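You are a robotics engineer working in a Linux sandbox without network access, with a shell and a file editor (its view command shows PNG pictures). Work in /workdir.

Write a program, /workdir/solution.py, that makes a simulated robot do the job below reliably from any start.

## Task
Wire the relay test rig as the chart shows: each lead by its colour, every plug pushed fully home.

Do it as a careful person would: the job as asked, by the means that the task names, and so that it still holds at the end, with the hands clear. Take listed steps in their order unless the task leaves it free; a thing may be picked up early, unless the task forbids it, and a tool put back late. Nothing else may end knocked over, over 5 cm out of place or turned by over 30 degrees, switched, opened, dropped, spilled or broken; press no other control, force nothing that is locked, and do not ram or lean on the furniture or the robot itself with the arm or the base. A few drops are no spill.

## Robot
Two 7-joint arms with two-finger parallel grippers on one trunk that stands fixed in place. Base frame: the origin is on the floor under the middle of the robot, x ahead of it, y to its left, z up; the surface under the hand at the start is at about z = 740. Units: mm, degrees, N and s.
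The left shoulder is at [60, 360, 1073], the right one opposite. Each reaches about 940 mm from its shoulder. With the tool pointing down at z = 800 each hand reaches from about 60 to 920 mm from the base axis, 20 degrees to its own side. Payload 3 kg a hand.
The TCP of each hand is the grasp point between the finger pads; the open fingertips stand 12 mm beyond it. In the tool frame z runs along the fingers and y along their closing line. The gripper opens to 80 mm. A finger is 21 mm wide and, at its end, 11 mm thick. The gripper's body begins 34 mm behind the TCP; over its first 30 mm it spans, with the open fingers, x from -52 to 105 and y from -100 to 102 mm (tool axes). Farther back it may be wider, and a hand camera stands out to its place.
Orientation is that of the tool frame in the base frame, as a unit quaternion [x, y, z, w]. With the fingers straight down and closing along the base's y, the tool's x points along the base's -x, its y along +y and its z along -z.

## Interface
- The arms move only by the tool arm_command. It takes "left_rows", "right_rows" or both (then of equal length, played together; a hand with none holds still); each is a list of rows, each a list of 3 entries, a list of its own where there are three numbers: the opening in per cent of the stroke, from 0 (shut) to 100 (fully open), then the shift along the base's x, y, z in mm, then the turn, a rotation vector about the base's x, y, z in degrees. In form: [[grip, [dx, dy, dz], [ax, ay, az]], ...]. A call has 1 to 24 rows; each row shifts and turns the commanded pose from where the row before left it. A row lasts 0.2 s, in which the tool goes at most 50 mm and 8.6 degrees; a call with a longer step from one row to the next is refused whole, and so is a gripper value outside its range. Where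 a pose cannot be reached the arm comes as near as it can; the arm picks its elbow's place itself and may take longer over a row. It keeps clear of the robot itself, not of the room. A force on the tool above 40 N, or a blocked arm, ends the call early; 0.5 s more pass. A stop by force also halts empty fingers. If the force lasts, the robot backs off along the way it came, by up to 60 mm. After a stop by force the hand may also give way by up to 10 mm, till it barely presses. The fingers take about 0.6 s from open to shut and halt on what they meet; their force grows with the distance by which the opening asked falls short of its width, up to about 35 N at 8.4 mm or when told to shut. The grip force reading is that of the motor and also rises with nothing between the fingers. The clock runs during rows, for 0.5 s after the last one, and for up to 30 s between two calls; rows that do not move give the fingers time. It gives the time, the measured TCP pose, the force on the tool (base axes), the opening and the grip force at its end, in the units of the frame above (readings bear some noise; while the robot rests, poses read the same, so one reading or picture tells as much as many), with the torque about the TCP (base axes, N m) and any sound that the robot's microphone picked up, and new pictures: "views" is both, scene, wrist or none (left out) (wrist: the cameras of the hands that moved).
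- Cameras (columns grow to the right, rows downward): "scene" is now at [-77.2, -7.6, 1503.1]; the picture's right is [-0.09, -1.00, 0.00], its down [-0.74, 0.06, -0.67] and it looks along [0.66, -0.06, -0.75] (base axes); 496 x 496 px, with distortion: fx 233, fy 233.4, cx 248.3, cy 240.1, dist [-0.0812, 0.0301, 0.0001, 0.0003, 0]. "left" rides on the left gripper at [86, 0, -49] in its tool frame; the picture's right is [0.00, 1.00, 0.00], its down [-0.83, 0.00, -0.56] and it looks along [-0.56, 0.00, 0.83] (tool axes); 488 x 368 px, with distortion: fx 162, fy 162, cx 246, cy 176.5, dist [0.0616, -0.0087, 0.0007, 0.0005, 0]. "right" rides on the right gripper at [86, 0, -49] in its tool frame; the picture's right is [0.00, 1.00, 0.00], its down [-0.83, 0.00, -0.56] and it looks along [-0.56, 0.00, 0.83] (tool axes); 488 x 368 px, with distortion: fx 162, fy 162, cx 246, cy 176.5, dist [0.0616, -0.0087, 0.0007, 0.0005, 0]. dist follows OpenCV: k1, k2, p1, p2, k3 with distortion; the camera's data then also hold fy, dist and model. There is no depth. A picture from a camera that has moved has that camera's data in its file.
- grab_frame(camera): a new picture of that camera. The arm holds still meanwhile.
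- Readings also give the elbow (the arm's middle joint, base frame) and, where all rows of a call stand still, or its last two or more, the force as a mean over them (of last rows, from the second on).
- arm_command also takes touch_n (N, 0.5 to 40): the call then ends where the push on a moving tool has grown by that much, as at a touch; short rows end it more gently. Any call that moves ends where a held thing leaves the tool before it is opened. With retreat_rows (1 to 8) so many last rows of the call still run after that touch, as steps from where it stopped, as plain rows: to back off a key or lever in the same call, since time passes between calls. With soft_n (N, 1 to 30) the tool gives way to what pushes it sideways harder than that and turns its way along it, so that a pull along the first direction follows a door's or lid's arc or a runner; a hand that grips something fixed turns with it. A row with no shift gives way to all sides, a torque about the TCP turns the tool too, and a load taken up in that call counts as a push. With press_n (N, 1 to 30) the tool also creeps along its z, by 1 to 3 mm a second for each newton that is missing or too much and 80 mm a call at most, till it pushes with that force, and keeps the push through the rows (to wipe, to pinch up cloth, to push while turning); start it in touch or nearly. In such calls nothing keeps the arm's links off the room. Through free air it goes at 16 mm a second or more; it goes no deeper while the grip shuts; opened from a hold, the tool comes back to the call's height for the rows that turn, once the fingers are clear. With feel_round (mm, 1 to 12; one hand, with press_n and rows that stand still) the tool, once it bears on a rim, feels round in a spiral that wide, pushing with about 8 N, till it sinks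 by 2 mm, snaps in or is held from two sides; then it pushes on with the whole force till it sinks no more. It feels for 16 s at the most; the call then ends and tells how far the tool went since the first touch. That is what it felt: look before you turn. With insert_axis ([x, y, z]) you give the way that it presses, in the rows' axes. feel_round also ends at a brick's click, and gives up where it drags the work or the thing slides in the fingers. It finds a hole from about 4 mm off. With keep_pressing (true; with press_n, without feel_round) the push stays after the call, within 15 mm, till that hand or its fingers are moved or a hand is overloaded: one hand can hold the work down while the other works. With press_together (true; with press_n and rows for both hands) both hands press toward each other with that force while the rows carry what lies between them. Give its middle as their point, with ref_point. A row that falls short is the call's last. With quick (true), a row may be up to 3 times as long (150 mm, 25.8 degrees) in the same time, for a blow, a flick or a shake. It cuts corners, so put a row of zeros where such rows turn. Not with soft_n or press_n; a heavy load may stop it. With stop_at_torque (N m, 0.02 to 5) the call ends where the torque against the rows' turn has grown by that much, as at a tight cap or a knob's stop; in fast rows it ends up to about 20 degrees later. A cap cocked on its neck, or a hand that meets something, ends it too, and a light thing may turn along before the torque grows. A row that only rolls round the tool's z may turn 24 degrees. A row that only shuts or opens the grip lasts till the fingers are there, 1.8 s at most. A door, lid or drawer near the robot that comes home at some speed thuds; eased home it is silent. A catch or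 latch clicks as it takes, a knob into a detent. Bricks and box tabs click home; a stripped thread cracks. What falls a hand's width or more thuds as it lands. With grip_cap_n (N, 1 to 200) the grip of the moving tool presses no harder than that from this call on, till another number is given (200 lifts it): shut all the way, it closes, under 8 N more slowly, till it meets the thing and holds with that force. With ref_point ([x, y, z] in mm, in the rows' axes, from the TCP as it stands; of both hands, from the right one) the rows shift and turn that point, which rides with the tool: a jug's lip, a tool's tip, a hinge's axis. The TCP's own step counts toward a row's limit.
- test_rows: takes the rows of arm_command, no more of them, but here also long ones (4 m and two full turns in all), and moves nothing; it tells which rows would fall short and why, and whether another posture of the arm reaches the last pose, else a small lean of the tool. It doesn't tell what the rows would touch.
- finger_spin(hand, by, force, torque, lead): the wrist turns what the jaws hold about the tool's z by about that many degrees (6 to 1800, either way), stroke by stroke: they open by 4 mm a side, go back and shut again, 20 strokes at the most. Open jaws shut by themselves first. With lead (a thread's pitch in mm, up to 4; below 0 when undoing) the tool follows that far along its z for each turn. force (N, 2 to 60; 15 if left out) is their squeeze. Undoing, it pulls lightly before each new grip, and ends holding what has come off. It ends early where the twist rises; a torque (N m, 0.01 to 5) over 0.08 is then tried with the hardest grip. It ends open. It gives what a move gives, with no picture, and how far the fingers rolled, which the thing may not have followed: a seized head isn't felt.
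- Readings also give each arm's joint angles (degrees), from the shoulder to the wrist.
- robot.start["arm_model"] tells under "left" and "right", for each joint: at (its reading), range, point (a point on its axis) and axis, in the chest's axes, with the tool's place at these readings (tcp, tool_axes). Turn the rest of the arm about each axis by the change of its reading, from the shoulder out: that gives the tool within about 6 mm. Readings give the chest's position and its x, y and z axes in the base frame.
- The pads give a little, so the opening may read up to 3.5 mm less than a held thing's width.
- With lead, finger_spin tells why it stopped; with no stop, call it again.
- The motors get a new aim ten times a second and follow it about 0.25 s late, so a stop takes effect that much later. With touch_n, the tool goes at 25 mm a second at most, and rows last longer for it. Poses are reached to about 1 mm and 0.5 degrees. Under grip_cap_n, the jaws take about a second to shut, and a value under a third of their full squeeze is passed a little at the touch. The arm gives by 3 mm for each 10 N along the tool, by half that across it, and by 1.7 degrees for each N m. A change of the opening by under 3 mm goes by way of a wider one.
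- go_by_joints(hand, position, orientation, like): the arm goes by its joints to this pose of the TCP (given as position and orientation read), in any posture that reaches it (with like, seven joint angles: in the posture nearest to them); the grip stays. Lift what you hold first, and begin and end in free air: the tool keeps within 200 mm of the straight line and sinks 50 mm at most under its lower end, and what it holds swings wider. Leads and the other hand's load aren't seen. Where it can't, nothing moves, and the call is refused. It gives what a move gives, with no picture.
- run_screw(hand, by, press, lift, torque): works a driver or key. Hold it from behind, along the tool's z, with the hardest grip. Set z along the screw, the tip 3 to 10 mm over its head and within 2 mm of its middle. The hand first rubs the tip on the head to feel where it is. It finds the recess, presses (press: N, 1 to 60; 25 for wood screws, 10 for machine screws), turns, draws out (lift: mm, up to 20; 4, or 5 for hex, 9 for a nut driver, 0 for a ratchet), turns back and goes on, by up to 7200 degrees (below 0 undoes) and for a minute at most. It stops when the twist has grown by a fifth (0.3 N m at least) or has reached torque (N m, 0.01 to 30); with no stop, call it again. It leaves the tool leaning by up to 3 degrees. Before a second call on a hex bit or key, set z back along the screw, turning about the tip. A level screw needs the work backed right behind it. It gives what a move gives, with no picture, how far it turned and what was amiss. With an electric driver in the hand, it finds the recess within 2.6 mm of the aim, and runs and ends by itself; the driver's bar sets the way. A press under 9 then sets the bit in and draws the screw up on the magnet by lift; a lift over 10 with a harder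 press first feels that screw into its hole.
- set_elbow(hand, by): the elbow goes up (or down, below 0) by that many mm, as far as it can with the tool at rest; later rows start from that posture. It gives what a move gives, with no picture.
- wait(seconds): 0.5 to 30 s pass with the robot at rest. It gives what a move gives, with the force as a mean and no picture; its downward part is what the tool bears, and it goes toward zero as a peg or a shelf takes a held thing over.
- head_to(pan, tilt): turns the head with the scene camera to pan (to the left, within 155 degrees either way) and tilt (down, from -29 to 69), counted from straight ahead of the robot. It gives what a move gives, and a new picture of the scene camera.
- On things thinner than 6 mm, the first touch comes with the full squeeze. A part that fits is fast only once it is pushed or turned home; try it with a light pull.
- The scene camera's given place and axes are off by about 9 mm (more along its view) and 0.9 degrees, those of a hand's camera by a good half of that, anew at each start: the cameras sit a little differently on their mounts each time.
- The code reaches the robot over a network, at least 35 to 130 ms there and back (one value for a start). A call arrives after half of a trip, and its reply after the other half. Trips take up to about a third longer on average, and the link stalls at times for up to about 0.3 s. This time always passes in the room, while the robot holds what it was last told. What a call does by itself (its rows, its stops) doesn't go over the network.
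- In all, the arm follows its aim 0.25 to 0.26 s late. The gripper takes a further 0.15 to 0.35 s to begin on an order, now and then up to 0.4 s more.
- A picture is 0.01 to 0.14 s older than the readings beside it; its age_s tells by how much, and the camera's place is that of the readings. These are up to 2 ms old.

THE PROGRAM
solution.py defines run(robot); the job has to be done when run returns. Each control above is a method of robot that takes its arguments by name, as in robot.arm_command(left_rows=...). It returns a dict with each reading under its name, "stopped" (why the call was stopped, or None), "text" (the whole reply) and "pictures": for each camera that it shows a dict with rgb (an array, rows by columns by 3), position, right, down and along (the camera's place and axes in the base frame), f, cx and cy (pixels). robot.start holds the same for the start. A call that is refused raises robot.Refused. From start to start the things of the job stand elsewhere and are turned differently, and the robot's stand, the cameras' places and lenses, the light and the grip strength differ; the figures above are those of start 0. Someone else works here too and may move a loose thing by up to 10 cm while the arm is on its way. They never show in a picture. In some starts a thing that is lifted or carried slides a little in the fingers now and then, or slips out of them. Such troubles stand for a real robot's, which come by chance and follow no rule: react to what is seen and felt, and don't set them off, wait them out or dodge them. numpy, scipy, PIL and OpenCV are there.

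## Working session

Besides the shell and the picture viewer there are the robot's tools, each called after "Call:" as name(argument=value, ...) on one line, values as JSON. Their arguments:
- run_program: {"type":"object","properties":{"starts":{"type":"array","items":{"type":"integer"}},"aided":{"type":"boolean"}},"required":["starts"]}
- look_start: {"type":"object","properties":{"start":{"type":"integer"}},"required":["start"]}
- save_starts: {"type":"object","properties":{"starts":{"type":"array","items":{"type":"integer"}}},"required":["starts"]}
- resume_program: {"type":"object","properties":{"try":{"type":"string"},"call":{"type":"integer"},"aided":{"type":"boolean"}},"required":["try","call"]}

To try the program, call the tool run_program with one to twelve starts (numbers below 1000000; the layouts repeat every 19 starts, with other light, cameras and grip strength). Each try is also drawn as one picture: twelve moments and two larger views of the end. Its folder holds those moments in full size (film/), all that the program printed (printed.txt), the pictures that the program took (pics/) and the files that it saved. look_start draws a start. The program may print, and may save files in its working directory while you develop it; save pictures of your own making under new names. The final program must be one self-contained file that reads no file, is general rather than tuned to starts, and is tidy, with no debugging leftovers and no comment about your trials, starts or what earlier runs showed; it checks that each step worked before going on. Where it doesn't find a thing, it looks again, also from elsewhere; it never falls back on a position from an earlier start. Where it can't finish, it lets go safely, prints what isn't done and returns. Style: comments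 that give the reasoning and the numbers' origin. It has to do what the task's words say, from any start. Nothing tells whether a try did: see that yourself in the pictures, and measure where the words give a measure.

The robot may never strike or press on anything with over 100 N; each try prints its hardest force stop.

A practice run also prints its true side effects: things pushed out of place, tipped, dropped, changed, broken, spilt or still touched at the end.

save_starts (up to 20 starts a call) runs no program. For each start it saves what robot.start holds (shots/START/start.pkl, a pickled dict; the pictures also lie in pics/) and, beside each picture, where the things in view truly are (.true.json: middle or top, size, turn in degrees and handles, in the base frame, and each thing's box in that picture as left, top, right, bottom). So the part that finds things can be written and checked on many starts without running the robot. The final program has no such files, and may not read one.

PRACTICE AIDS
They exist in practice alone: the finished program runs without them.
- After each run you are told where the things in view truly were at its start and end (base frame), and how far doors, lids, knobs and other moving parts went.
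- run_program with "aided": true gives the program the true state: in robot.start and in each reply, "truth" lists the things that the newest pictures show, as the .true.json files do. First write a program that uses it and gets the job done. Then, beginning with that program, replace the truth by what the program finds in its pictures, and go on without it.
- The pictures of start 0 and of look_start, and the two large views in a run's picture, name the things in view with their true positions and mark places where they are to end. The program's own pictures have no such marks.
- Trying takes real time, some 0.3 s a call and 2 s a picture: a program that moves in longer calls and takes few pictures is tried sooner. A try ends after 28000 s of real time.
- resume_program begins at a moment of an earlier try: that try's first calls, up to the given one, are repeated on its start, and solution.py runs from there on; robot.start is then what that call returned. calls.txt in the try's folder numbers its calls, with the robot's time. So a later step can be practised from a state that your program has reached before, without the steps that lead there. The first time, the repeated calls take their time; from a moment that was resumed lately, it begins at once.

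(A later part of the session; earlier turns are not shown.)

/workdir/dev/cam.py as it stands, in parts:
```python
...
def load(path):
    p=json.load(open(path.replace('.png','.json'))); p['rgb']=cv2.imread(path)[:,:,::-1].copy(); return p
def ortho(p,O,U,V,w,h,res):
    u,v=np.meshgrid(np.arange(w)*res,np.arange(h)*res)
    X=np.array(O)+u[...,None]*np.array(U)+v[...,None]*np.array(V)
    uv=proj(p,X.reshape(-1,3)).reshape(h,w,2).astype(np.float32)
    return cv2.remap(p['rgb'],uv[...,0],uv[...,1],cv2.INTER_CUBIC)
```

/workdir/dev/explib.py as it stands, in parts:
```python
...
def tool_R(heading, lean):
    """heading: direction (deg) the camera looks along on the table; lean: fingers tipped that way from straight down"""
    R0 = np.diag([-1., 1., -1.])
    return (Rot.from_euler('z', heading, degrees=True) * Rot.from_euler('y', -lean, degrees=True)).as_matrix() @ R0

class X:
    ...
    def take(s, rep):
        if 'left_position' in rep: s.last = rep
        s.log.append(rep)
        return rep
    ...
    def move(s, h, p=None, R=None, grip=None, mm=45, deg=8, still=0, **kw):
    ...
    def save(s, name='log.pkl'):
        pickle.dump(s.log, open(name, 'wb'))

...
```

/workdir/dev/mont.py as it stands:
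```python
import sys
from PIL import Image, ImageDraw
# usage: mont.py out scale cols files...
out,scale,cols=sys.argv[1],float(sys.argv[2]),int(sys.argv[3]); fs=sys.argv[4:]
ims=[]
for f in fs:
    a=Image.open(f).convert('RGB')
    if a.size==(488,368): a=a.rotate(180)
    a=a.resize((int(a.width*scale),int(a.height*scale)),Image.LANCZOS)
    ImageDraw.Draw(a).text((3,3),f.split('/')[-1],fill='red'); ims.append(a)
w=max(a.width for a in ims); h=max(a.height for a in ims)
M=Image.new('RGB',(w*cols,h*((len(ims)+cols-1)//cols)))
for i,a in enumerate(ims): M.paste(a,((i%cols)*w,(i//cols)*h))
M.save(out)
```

```bash
cd /workdir; cut -c1-420 runs/006_start0/printed.txt | head -90; ls runs/006_start0/pics | grep png | tr '\n' ' '; P=runs/006_start0/pics; python3 dev/mont.py tmp/a.png 1.33 3 $(ls $P/*left.png | tail -n +2 | head -12);  python3 dev/mont.py tmp/b.png 1.33 3 $(ls $P/*right.png | tail -n +2 | head -6)
```

```text
gbj t 3.7 [442.1, 339.9, 957.1] F [0.6, -0.2, 0.1] T [-0.01, 0.0, -0.02] w 79.9 0.0 q [15, -9, 4, 149, -44, 64, -42] | None []
above t 6.8 [442.2, 339.0, 785.7] F [-0.7, 0.2, 0.5] T [-0.01, -0.05, -0.03] w 24.7 0.1 q [14, 20, 2, 145, -60, 49, -20] | None []
down t 8.6 [443.0, 340.4, 756.2] F [-0.1, 0.1, 0.3] T [0.02, 0.04, 0.0] w 24.7 0.0 q [14, 25, 1, 142, -63, 47, -17] | None []
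grip t 10.2 [443.0, 340.4, 756.1] F [-0.1, 0.2, -0.4] T [0.01, -0.01, -0.02] w 12.8 34.6 q [14, 25, 1, 142, -63, 47, -17] | None []
     red test lead [428.0, 120.0, 744.0] None None [[380.0, -76.0, 746.0], [380.0, -76.0, 746.0], [443.0, 323.0, 746.0], [443.0, 323.0, 746.0]]
     red banana plug [443.0, 355.0, 747.0] -83.0 91 None
     red banana plug [369.0, -106.0, 746.0] -29.0 90 None
lift t 11.9 [440.8, 340.1, 816.5] F [0.7, -1.9, 0.5] T [0.0, -0.02, -0.02] w 12.8 34.8 q [13, 14, 2, 147, -57, 51, -24] | None []
     red test lead [426.0, 126.0, 760.0] None None [[384.0, -70.0, 746.0], [384.0, -70.0, 746.0], [441.0, 322.0, 807.0], [441.0, 322.0, 807.0]]
     red banana plug [441.0, 354.0, 807.0] -116.0 91 None
     red banana plug [372.0, -100.0, 746.0] -42.0 90 None
{'stopped': None, 'text': 'every row is in reach', 'every row is in reach': '', 'truth': [{'name': 'red test lead', 'centre': [426.0, 125.0, 760.0], 'corners': [[384.0, -70.0, 746.0], [384.0, -70.0, 746.0], [441.0, 322.0, 807.0], [441.0, 322.0, 807.0]], 'top_z': 807.0}, {'name': 'red banana plug', 'centre': [441.0, 354.0, 807.0], 'size': [12.0, 14.0, 52.0], 'yaw': -116.0, 'tilt': 91, 'foot_top_z': [800.0, 814.0]}, {'
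pre t 15.4 [457.0, 234.4, 802.2] F [-0.6, -0.7, -0.7] T [0.01, -0.02, 0.0] w 12.8 34.5 q [13, 14, 5, 150, -154, 28, -13] | None []
     red test lead [406.0, 102.0, 754.0] None None [[372.0, 214.0, 770.0], [384.0, -75.0, 746.0], [384.0, -75.0, 746.0], [439.0, 235.0, 792.0]]
     red banana plug [471.0, 234.0, 793.0] -171.0 91 None
     red banana plug [371.0, -104.0, 746.0] 166.0 90 None
near t 17.4 [527.2, 229.3, 800.8] F [0.6, -0.6, 0.4] T [0.0, 0.0, -0.02] w 12.8 34.9 q [14, 21, 1, 138, -155, 22, -14] | None []
     red test lead [428.0, 105.0, 754.0] None None [[385.0, -76.0, 746.0], [385.0, -76.0, 746.0], [510.0, 230.0, 791.0], [432.0, 220.0, 770.0]]
     red banana plug [542.0, 229.0, 791.0] 156.0 91 None
     red banana plug [371.0, -105.0, 746.0] 170.0 90 None
STOPPED stopped in row 8 (left hand): the force on the tool changed by as much as was asked; the commanded pose now lies on the row's line, as far along as the tool got
touch t 19.5 [536.6, 231.8, 800.8] F [-0.4, -0.6, 0.3] T [0.01, -0.02, -0.04] w 12.8 34.9 q [13, 22, 1, 136, -156, 21, -14] | stopped in row 8 (left hand): the force on the tool changed by as much as was asked; the commanded pose now lies on the row's line, as far along as the tool got [('stopped in row 8 (left hand)', "the force on the tool changed by as much as was asked; the commanded pose now lies on the row's li
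     red test lead [431.0, 105.0, 754.0] None None [[385.0, -77.0, 746.0], [385.0, -77.0, 746.0], [519.0, 232.0, 791.0], [442.0, 220.0, 770.0]]
     red banana plug [551.0, 231.0, 791.0] 156.0 91 None
     red banana plug [370.0, -106.0, 746.0] 172.0 90 None
feel t 22.7 [550.5, 229.0, 802.1] F [-0.1, -0.9, -0.1] T [0.0, 0.03, 0.02] w 12.8 34.8 q [13, 23, 1, 133, -154, 18, -16] | stopped in row 5 (left hand): it sank and bears again, or is held from two sides; the commanded pose is now the measured one [('the left tool went since the first touch', [12.2, -1.2, 0.9]), ('stopped in row 5 (left hand)', 'it sank and bears again, or is held from two sides; the commanded pose i
['time: 22.7', "left joints allow a turn about the tool's z of: [210.0, -220.0]", 'the left tool went since the first touch: [12.2, -1.2, 0.9]', 'stopped in row 5 (left hand): it sank and bears again, or is held from two sides; the commanded pose is now the measured one']
     red test lead [436.0, 105.0, 755.0] None None [[385.0, -78.0, 746.0], [385.0, -78.0, 746.0], [533.0, 230.0, 792.0], [455.0, 218.0, 772.0]]
     red banana plug [565.0, 229.0, 792.0] 34.0 90 None
     red banana plug [370.0, -106.0, 746.0] 175.0 90 None
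     bench supply [673.0, 270.0, 802.0] -92.0 0 None
push t 24.1 [550.5, 229.0, 802.1] F [-3.6, -0.6, 0.2] T [-0.02, -0.01, 0.03] w 12.8 35.2 q [13, 23, 1, 133, -154, 18, -16] | None []
push t 25.4 [550.5, 229.0, 802.1] F [-4.2, -0.3, 1.0] T [-0.01, 0.02, 0.04] w 12.8 36.0 q [13, 23, 1, 133, -154, 18, -16] | None []
push t 26.8 [550.5, 229.0, 802.0] F [-7.3, 1.2, 4.2] T [0.01, -0.02, 0.04] w 12.8 35.2 q [13, 23, 1, 133, -154, 18, -16] | None []
push t 28.2 [552.6, 229.1, 801.9] F [-7.4, 1.3, 3.7] T [0.02, -0.1, 0.06] w 12.8 34.8 q [13, 24, 0, 132, -154, 18, -16] | None []
push t 29.6 [552.6, 229.1, 801.9] F [-8.2, 1.9, 2.9] T [-0.01, -0.03, 0.08] w 12.8 35.3 q [13, 24, 0, 132, -154, 18, -16] | None []
push t 31.0 [552.7, 229.2, 801.8] F [-8.0, -0.7, 4.2] T [0.0, -0.06, -0.05] w 12.8 34.9 q [13, 24, 1, 132, -154, 18, -16] | None []
push t 32.3 [554.3, 229.0, 802.1] F [-8.0, -1.3, 1.0] T [-0.01, 0.03, -0.05] w 12.8 34.9 q [13, 24, 0, 132, -154, 17, -16] | None [('heard', 'snap')]
push t 33.7 [554.3, 229.0, 802.1] F [-10.6, 0.2, 1.2] T [0.0, 0.03, 0.01] w 12.8 35.2 q [13, 24, 0, 132, -154, 17, -17] | None []
open t 35.7 [554.3, 229.0, 802.0] F [-0.5, 0.5, 0.6] T [0.02, -0.01, -0.03] w 23.9 0.0 q [13, 24, 0, 132, -154, 17, -17] | None []
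     red test lead [437.0, 105.0, 755.0] None None [[385.0, -78.0, 746.0], [385.0, -78.0, 746.0], [537.0, 230.0, 792.0], [463.0, 220.0, 774.0]]
     red banana plug [568.0, 228.0, 792.0] 37.0 90 None
     red banana plug [370.0, -107.0, 746.0] 176.0 90 None
     bench supply [673.0, 270.0, 802.0] -92.0 0 None
back t 37.1 [527.9, 230.3, 852.8] F [-1.1, 0.0, -0.2] T [0.01, 0.0, -0.02] w 23.9 0.1 q [15, 13, -1, 138, -149, 14, -21] | None []
     red test lead [437.0, 105.0, 755.0] None None [[385.0, -78.0, 746.0], [385.0, -78.0, 746.0], [537.0, 230.0, 792.0], [463.0, 220.0, 774.0]]
     red banana plug [568.0, 228.0, 792.0] 37.0 90 None
     red banana plug [370.0, -107.0, 746.0] 176.0 90 None
gbj t 46.5 [424.1, -261.9, 956.9] F [-0.4, 0.2, 0.4] T [0.0, -0.02, 0.02] w 80.0 0.1 q [96, -22, -67, 145, -47, 76, -206] | None []
above t 49.8 [424.9, -264.7, 785.0] F [-1.0, 0.3, -0.7] T [-0.01, 0.02, -0.03] w 23.9 0.0 q [143, -35, -122, 142, -69, 66, -187] | None []
down t 51.5 [423.8, -261.0, 757.7] F [-0.4, 0.5, 0.0] T [0.04, 0.03, -0.01] w 23.9 0.1 q [144, -43, -124, 140, -75, 70, -183] | None []
grip t 53.1 [424.0, -261.3, 757.9] F [-0.3, 0.6, 0.4] T [-0.01, 0.0, 0.03] w 12.6 35.1 q [144, -43, -124, 140, -76, 69, -183] | None []
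     green test lead [440.0, -40.0, 742.0] None None [[425.0, -244.0, 746.0], [425.0, -244.0, 746.0], [454.0, 164.0, 746.0], [454.0, 164.0, 746.0]]
     green banana plug [456.0, 196.0, 746.0] -157.0 90 None
     green banana plug [423.0, -276.0, 747.0] 75.0 91 None
lift t 54.7 [425.7, -260.5, 814.9] F [-0.9, -0.7, 0.5] T [-0.03, -0.01, -0.03] w 12.6 35.6 q [136, -35, -113, 143, -67, 70, -189] | None []
     green test lead [441.0, -44.0, 761.0] None None [[427.0, -244.0, 803.0], [427.0, -244.0, 803.0], [454.0, 160.0, 746.0], [454.0, 160.0, 746.0]]
     green banana plug [456.0, 192.0, 746.0] -65.0 90 None
     green banana plug [424.0, -275.0, 804.0] 75.0 91 None
{'stopped': None, 'text': 'right hand would fall short: row 1 (row 1: joint 7 at its end (1 is at the shoulder); short by 43.0 mm and 44.0 degrees; another posture of the arm reaches the last pose)', 'right hand would fall short': 'row 1 (row 1: joint 7 at its end (1 is at the shoulder); short by 43.0 mm and 44.0 degrees; another posture of the arm reaches the last pose)', 'truth': [{'name': 'red test lead', 'centre'
pre t 56.5 [434.0, -220.0, 810.5] F [-0.4, -0.3, 0.5] T [0.03, -0.05, -0.01] w 12.6 35.0 q [136, -34, -110, 150, -92, 62, -208] | None []
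     green test lead [431.0, -20.0, 757.0] None None [[414.0, -197.0, 796.0], [424.0, -207.0, 798.0], [458.0, 175.0, 746.0], [458.0, 175.0, 746.0]]
     green banana plug [455.0, 207.0, 746.0] -175.0 90 None
     green banana plug [443.0, -232.0, 799.0] 131.0 92 None
near t 57.5 [440.7, -220.0, 811.3] F [-0.3, -1.3, 0.3] T [0.02, 0.01, -0.02] w 12.6 34.7 q [147, -23, -122, 150, -90, 50, -209] | None []
     green test lead [431.0, -21.0, 757.0] None None [[420.0, -198.0, 796.0], [430.0, -208.0, 799.0], [458.0, 175.0, 746.0], [458.0, 175.0, 746.0]]
     green banana plug [456.0, 207.0, 746.0] -174.0 90 None
     green banana plug [451.0, -232.0, 800.0] 150.0 93 None
touch t 61.1 [449.1, -216.2, 808.6] F [0.9, 0.1, -0.3] T [-0.03, 0.02, 0.01] w 12.6 35.7 q [163, -18, -138, 149, -93, 42, -209] | None []
     green test lead [432.0, -20.0, 756.0] None None [[424.0, -192.0, 792.0], [437.0, -204.0, 796.0], [458.0, 176.0, 746.0], [458.0, 176.0, 746.0]]
     green banana plug [456.0, 207.0, 746.0] -174.0 90 None
     green banana plug [461.0, -227.0, 798.0] 165.0 93 None
feel t 73.7 [451.3, -216.9, 809.7] F [-0.5, -0.8, -0.2] T [-0.03, 0.0, 0.03] w 12.6 35.4 q [162, -18, -138, 149, -92, 42, -209] | None []
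['time: 73.7', 'right hand out of reach, approached as far as the arm can: row 2, 3, 4, 5 (row 2: joint 1, 7 at its end (1 is at the shoulder); short by 0.0 mm and 0.0 degrees)', "right joints allow a turn about the tool's z of: [320.0, 0.0]"]
     green test lead [433.0, -21.0, 756.0] None None [[426.0, -193.0, 793.0], [440.0, -205.0, 797.0], [458.0, 176.0, 746.0], [458.0, 176.0, 746.0]]
     green banana plug [456.0, 207.0, 746.0] -174.0 90 None
     green banana plug [463.0, -228.0, 799.0] 164.0 93 None
     milliohm meter [658.0, -204.0, 802.0] -97.0 0 None
push t 75.2 [451.3, -216.9, 809.7] F [0.1, 0.9, 0.4] T [0.01, 0.01, -0.03] w 12.6 35.2 q [162, -18, -138, 149, -92, 42, -209] | None []
push t 76.0 [451.3, -216.9, 809.7] F [0.0, -0.4, -0.5] T [0.03, 0.0, -0.02] w 12.6 34.4 q [162, -18, -138, 149, -92, 42, -209] | None []
push t 77.4 [452.2, -217.2, 809.7] F [-0.5, -0.3, -1.0] T [0.02, -0.02, 0.0] w 12.6 34.5 q [162, -18, -138, 149, -92, 42, -209] | None []
push t 78.7 [453.3, -217.2, 809.6] F [-0.4, 0.5, -0.2] T [0.03, 0.0, 0.0] w 12.6 34.9 q [162, -18, -138, 149, -93, 42, -209] | None []
push t 80.1 [453.3, -217.3, 809.6] F [-0.4, 0.2, 0.2] T [-0.01, -0.02, 0.04] w 12.6 35.2 q [162, -18, -138, 149, -93, 42, -209] | None []
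push t 81.5 [454.3, -217.3, 809.4] F [0.2, 0.3, -0.1] T [-0.02, 0.0, 0.01] w 12.6 35.6 q [162, -18, -138, 149, -93, 42, -209] | None []
push t 82.8 [455.5, -217.4, 809.2] F [0.9, 0.5, 1.0] T [0.01, 0.05, 0.0] w 12.6 35.2 q [162, -18, -138, 149, -93, 42, -209] | None []
push t 84.3 [454.5, -218.0, 810.8] F [-0.5, 0.7, -0.1] T [-0.01, 0.04, 0.03] w 12.6 34.8 q [162, -18, -138, 149, -93, 41, -209] | None []
open t 85.9 [454.4, -218.0, 810.8] F [-0.1, 0.7, -0.1] T [0.03, 0.04, 0.03] w 23.9 0.1 q [162, -18, -138, 149, -93, 41, -209] | None []
     green test lead [435.0, -24.0, 746.0] None None [[442.0, -220.0, 746.0], [442.0, -220.0, 746.0], [458.0, 176.0, 746.0], [458.0, 176.0, 746.0]]
     green banana plug [456.0, 208.0, 746.0] -165.0 90 None
     green banana plug [456.0, -249.0, 746.0] -114.0 90 None
000_left.png 000_right.png 000_scene.png 005_left.png 006_left.png 007_left.png 009_left.png 011_left.png 013_left.png 014_left.png 015_left.png 027_left.png 028_left.png 029_left.png 029_scene.png 034_right.png 035_right.png 036_right.png 038_right.png 040_right.png 041_right.png 045_right.png 046_right.png 057_right.png 059_right.png 060_right.png 060_scene.png 
```

View /workdir/tmp/a.png

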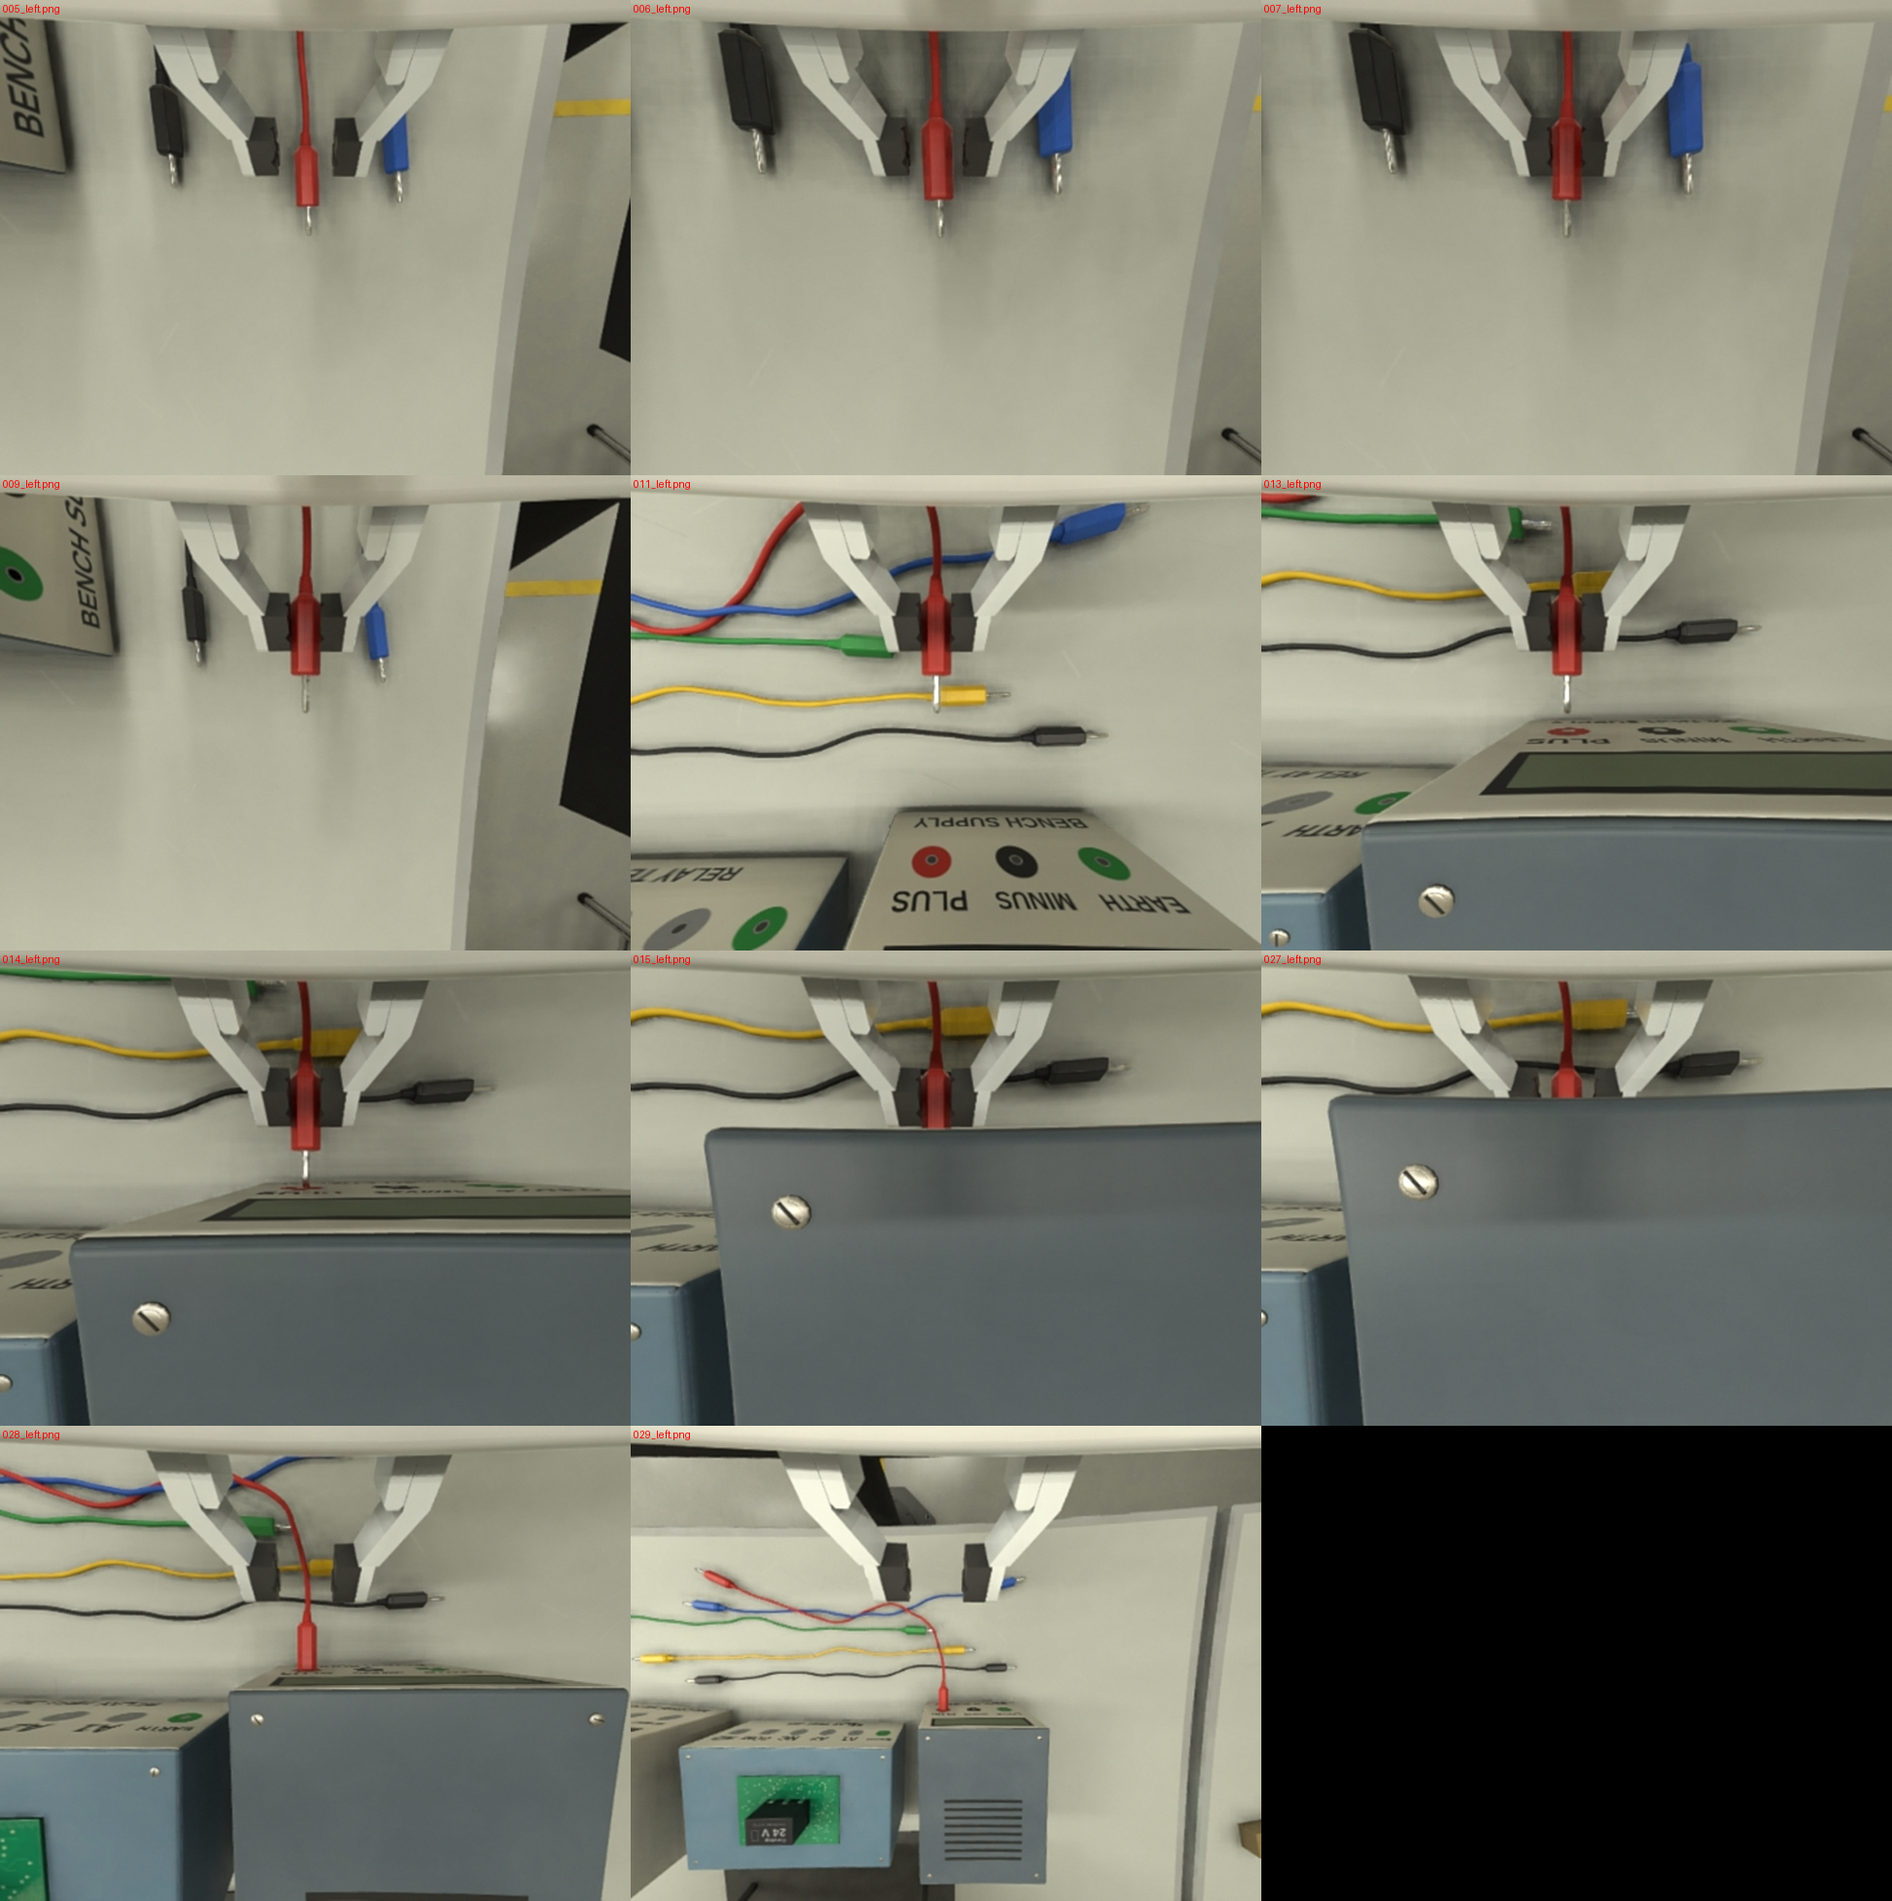

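View /workdir/tmp/b.png

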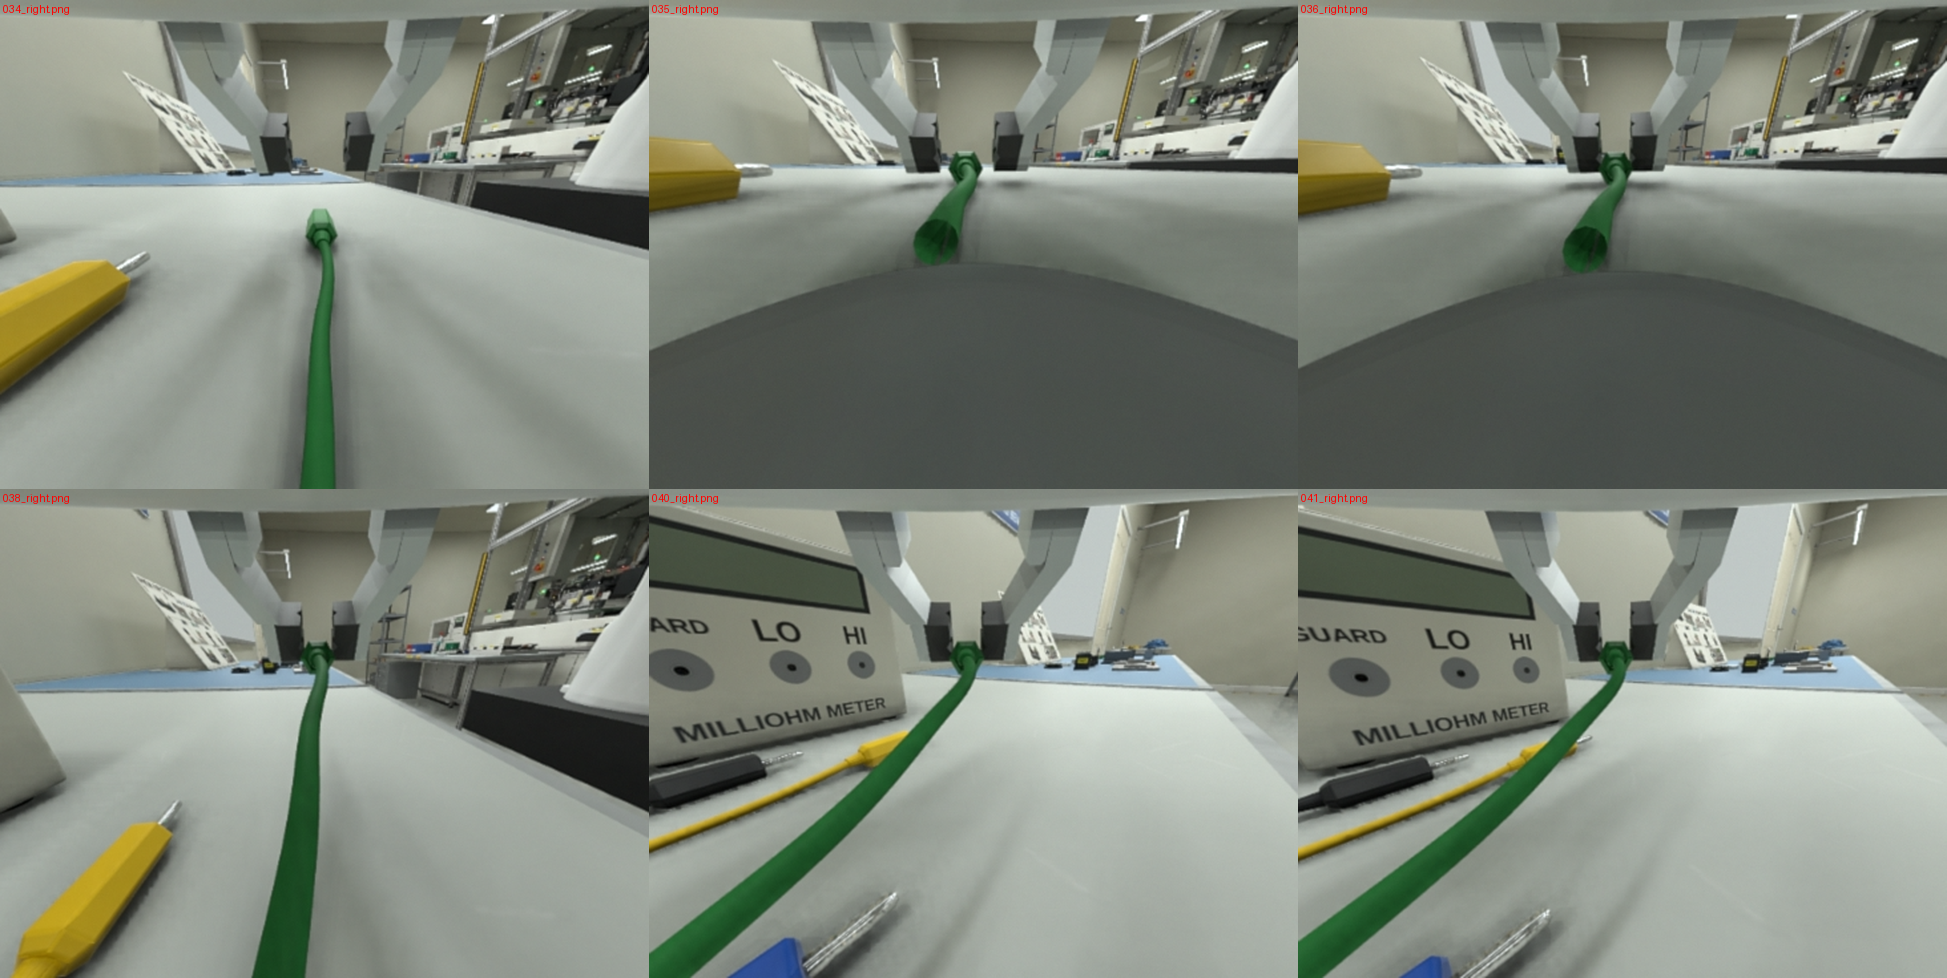

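```bash
cd /workdir/dev && cat > t2.py <<'E'
from cam import *
ims=[]
for s in range(19):
    st=pickle.load(open(f'../shots/{s}/start.pkl','rb')); p=st['pictures']['scene']
    im=ortho(p,[1150,600,840],[0,-1,0],[-1,0,0],300,200,4.0).astype(np.float32)
    tab=ortho(p,[600,400,740],[0,-1,0],[-1,0,0],100,30,8.0).reshape(-1,3)
    w=np.median(tab,0); n=im/w
    g=np.clip((n[...,1]-np.maximum(n[...,0],n[...,2]))/0.12,0,1)
    b=np.clip((n[...,2]-n[...,0])/0.15,0,1)*(n[...,2]>n[...,1])
    G=cv2.blur(g,(25,19)); B=cv2.blur(b,(61,39))
    sc=G*B; j,i=np.unravel_index(sc.argmax(),sc.shape)
    print(s,w,1150-4*j,600-4*i,G[j,i].round(2),B[j,i].round(2), st['head pan, tilt'], st['left_position'],st['right_position'], st['pictures']['left']['f'], st['pictures']['right']['f'], st['chest axes'][0], st['chest position'])
    cv2.circle(im,(i,j),3,(255,0,255),-1); ims.append(im.astype(np.uint8))
ims.append(ims[0]*0)
cv2.imwrite('../tmp/a.png',np.vstack([np.hstack(ims[i:i+5]) for i in range(0,20,5)])[:,:,::-1])
E
python3 t2.py
```

```text
0 [163. 166. 155.] 706 24 0.76 0.68 [-5.0, 48.2] [572.0, 306.3, 1072.9] [508.9, -202.8, 1127.4] 162.0 162.0 [1.0, 0.0004, 0.0] [0.1, 0.1, 1073.0]
1 [181. 176. 168.] 754 -12 0.71 0.7 [-2.4, 47.3] [526.1, 168.8, 1135.4] [535.2, -300.8, 1085.0] 162.0 162.0 [1.0, 0.0, 0.0] [-0.1, 0.0, 1073.0]
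2 [186. 187. 171.] 730 32 0.77 0.7 [1.7, 55.9] [510.8, 306.2, 1068.3] [633.6, -166.0, 1158.4] 162.0 162.0 [1.0, 0.0004, 0.0] [0.1, -0.0, 1072.9]
3 [152. 156. 153.] 766 -28 0.73 0.71 [1.4, 42.0] [522.1, 197.3, 1126.3] [594.1, -217.5, 1107.2] 162.0 162.0 [1.0, 0.0004, 0.0] [-0.2, -0.1, 1072.9]
4 [165. 150. 136.] 650 40 0.76 0.71 [5.4, 49.3] [487.1, 210.4, 1118.1] [546.9, -162.8, 1114.0] 162.0 162.0 [1.0, 0.0004, 0.0] [-0.1, 0.1, 1073.0]
5 [186. 185. 176.] 666 40 0.72 0.7 [-0.6, 50.3] [544.6, 208.1, 1149.1] [504.8, -169.7, 1110.0] 162.0 162.0 [1.0, 0.0004, 0.0] [-0.1, 0.2, 1072.9]
6 [151. 150. 140.] 722 -28 0.73 0.68 [-3.3, 45.8] [538.0, 147.7, 1137.8] [575.7, -279.3, 1103.1] 162.0 162.0 [1.0, 0.0, 0.0] [-0.1, -0.1, 1073.0]
7 [175. 170. 155.] 702 -112 0.74 0.68 [-15.3, 56.8] [612.2, 116.7, 1101.2] [492.8, -343.1, 1156.0] 162.0 162.0 [1.0, 0.0004, 0.0] [-0.1, 0.2, 1073.1]
8 [149. 143. 128.] 610 -124 0.74 0.71 [-6.7, 46.5] [599.0, 15.8, 1086.3] [462.4, -452.6, 1094.2] 162.0 162.0 [1.0, 0.0, 0.0] [-0.0, -0.2, 1073.0]
9 [153. 157. 151.] 590 -24 0.7 0.72 [-1.2, 52.0] [544.8, 205.0, 1059.4] [503.2, -199.8, 1081.0] 162.0 162.0 [1.0, 0.0004, 0.0] [0.0, -0.1, 1072.9]
10 [174. 175. 156.] 694 92 0.73 0.69 [9.1, 55.4] [488.9, 277.3, 1109.9] [506.9, -175.0, 1088.1] 162.0 162.0 [1.0, 0.0004, 0.0] [-0.2, 0.0, 1072.9]
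11 [198. 191. 177.] 614 -16 0.73 0.7 [-3.4, 58.6] [491.8, 189.2, 1123.2] [571.9, -293.9, 1140.9] 162.0 162.0 [1.0, 0.0, 0.0] [0.1, 0.0, 1073.1]
12 [163.  162.  153.5] 666 20 0.74 0.69 [8.2, 50.1] [589.1, 310.0, 1108.3] [517.2, -193.6, 1103.4] 162.0 162.0 [1.0, 0.0004, 0.0] [0.2, -0.0, 1073.0]
13 [184. 178. 175.] 810 4 0.72 0.7 [0.4, 43.4] [547.2, 196.9, 1110.3] [532.6, -287.8, 1161.1] 162.0 162.0 [1.0, 0.0, 0.0] [0.1, -0.0, 1072.9]
14 [88.  82.5 74. ] 850 28 0.8 0.72 [-1.2, 45.8] [474.9, 254.4, 1150.4] [619.0, -295.9, 1072.8] 162.0 162.0 [1.0, 0.0004, 0.0] [0.1, -0.0, 1073.0]
15 [160. 159. 150.] 674 36 0.72 0.71 [0.6, 53.1] [495.9, 233.4, 1068.1] [555.9, -179.8, 1069.5] 162.0 162.0 [1.0, 0.0004, 0.0] [0.1, 0.1, 1073.0]
16 [171. 161. 143.] 598 0 0.72 0.71 [-3.1, 52.5] [509.7, 175.0, 1136.4] [463.3, -270.2, 1063.0] 162.0 162.0 [1.0, 0.0004, 0.0] [-0.0, 0.1, 1072.9]
17 [156. 151. 139.] 582 -116 0.7 0.73 [-16.7, 51.9] [547.5, 34.7, 1099.4] [495.2, -410.2, 1120.1] 162.0 162.0 [1.0, 0.0004, 0.0] [0.2, -0.1, 1073.0]
18 [162. 166. 166.] 650 36 0.73 0.72 [5.4, 50.1] [638.8, 248.5, 1083.4] [482.8, -198.4, 1074.7] 162.0 162.0 [1.0, 0.0004, 0.0] [0.1, -0.0, 1073.0]
```

View /workdir/tmp/a.png

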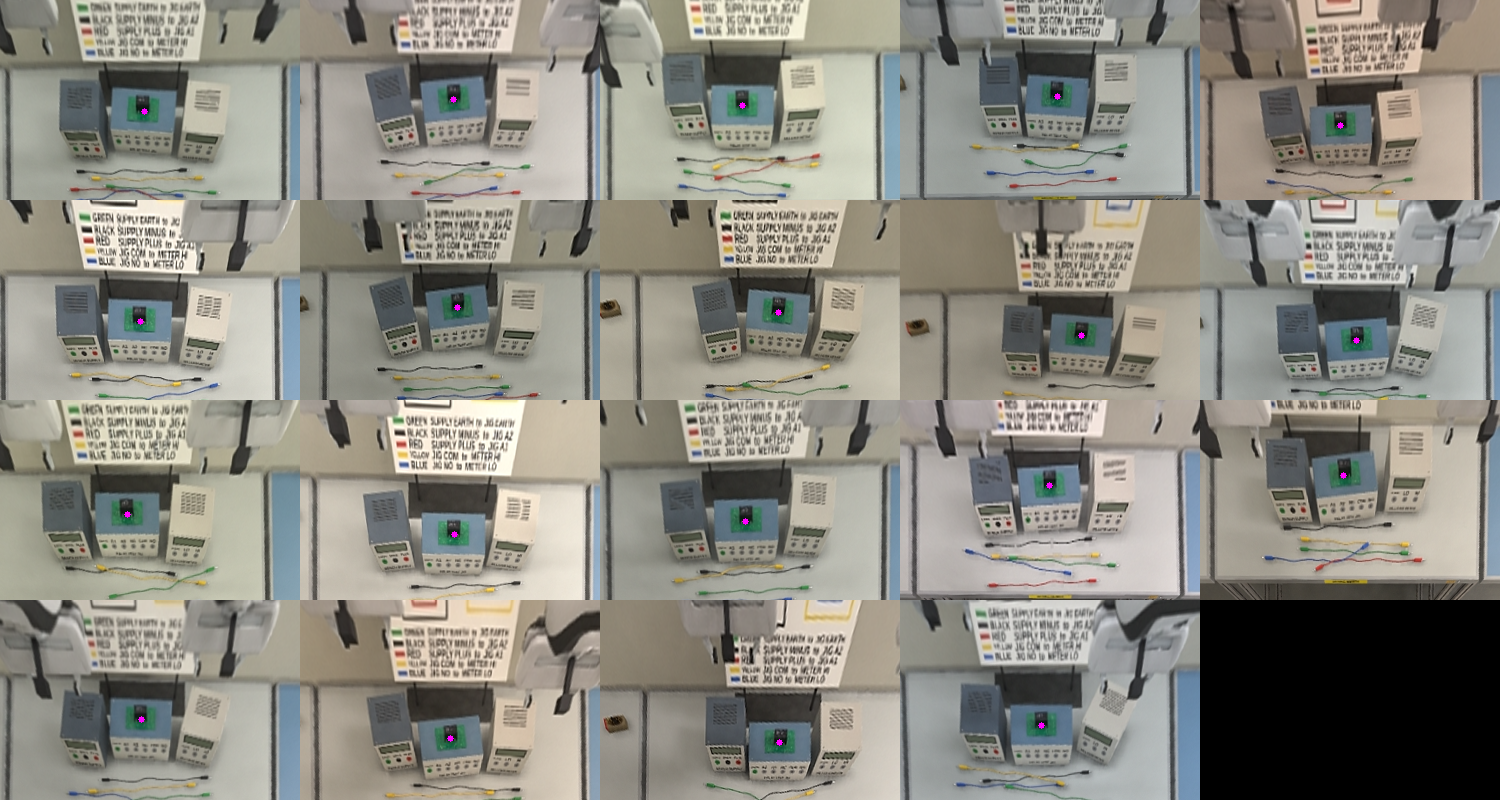

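```bash
cd /workdir/dev && cat > e5.py <<'E'
import cv2
def fwdR(h,l=44): return tool_R(h+180,-l)
def sproj(p,X):
    c=(X-np.array(p['position']))@np.array([p['right'],p['down'],p['along']]).T
    K=np.array([[p['f'],0,p['cx']],[0,p['fy'],p['cy']],[0,0,1.]])
    return cv2.projectPoints(c,np.zeros(3),np.zeros(3),K,np.array(p['dist'],float))[0].reshape(-1,2)
def ortho(p,O,U,V,w,h,res):
    u,v=np.meshgrid(np.arange(w)*res,np.arange(h)*res)
    X=np.array(O)+u[...,None]*np.array(U)+v[...,None]*np.array(V)
    uv=sproj(p,X.reshape(-1,3)).reshape(h,w,2).astype(np.float32)
    return cv2.remap(p['rgb'],uv[...,0],uv[...,1],cv2.INTER_CUBIC)
def jig(p):
    im=ortho(p,[1150,600,840],[0,-1,0],[-1,0,0],300,200,4.0).astype(np.float32)
    n=im/np.median(im[70:170,50:250].reshape(-1,3),0)
    g=np.clip((n[...,1]-np.maximum(n[...,0],n[...,2]))/0.12,0,1)
    b=np.clip((n[...,2]-n[...,0])/0.15,0,1)*(n[...,2]>n[...,1])
    sc=cv2.blur(g,(25,19))*cv2.blur(b,(61,39)); j,i=np.unravel_index(sc.argmax(),sc.shape)
    return 1150-4*j-80,600-4*i
class Y(X):
    def __init__(s,robot):
        X.__init__(s,robot); s.cmd={h:X.pose(s,h) for h in ('left','right')}
    def pose(s,h): return s.cmd[h]
    def go(s,h,p,R,**kw):
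        r=s.move(h,p,R,**kw); m=X.pose(s,h)
        bad = r['stopped'] or 'out of reach' in r['text']
        s.cmd[h]=m if bad else (np.array(p,float),R)
        print(h,np.round(p).tolist(),'err',(m[0]-p).round(1),Rot.from_matrix(m[1]@R.T).as_rotvec(degrees=True).round(1),'q',np.round(r[h+'_joint angles']).astype(int).tolist(),'t',r['time'],[l for l in r['text'].split('\n') if 'reach' in l or 'stop' in l])
        return r
    def gbj(s,h,p,R,like):
        r=s.take(s.r.go_by_joints(hand=h,position=list(map(float,p)),orientation=Rot.from_matrix(R).as_quat().tolist(),like=like)); s.cmd[h]=(np.array(p,float),R)
        print('gbj',h,X.pose(s,h)[0]-p,np.round(r[h+'_joint angles']).astype(int).tolist(),r['time'])
def run(robot):
    x=Y(robot); Fx,Fy=jig(robot.start['pictures']['scene']); print(Fx,Fy)
    park={'left':([350,600,1050],fwdR(60)),'right':([350,-600,1050],fwdR(-60))}
    x.gbj('left',*park['left'],[-20,-10,0,140,-70,50,-30])
    x.gbj('right',*park['right'],[-20,-10,0,140,70,50,30])
    x.take(robot.grab_frame(camera='scene'))
    for h,s in (('left',1),('right',-1)):
        x.go(h,[Fx-200,Fy+s*300,980],fwdR(s*30),still=0)
        x.go(h,[Fx-200,Fy+s*170,930],fwdR(0),still=2,views='wrist')
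        x.go(h,[Fx-170,Fy+s*60,885],fwdR(s*40),still=2,views='wrist')
        x.go(h,[Fx-170,Fy+s*100,885],fwdR(s*85),still=2,views='wrist')
        x.go(h,[Fx-190,Fy+s*230,885],fwdR(s*10),still=0)
        x.go(h,[Fx-160,Fy+s*230,815],fwdR(s*10),still=2,views='wrist')
        x.go(h,[Fx-160,Fy+s*285,815],fwdR(-s*12),still=2,views='wrist')
        x.go(h,[Fx-140,Fy-s*60,815],fwdR(0),still=2,views='wrist')
        x.go(h,[Fx-140,Fy+s*60,950],fwdR(0),still=0)
        if s>0:
            x.go(h,[Fx-20,Fy+30,1130],fwdR(0,58),still=2,views='wrist')
        x.go(h,[Fx-200,Fy+s*300,1050],fwdR(s*30))
        x.go(h,*park[h])
    x.save()
E
cat explib.py e5.py > ../solution.py
```

```text
(no output)
```

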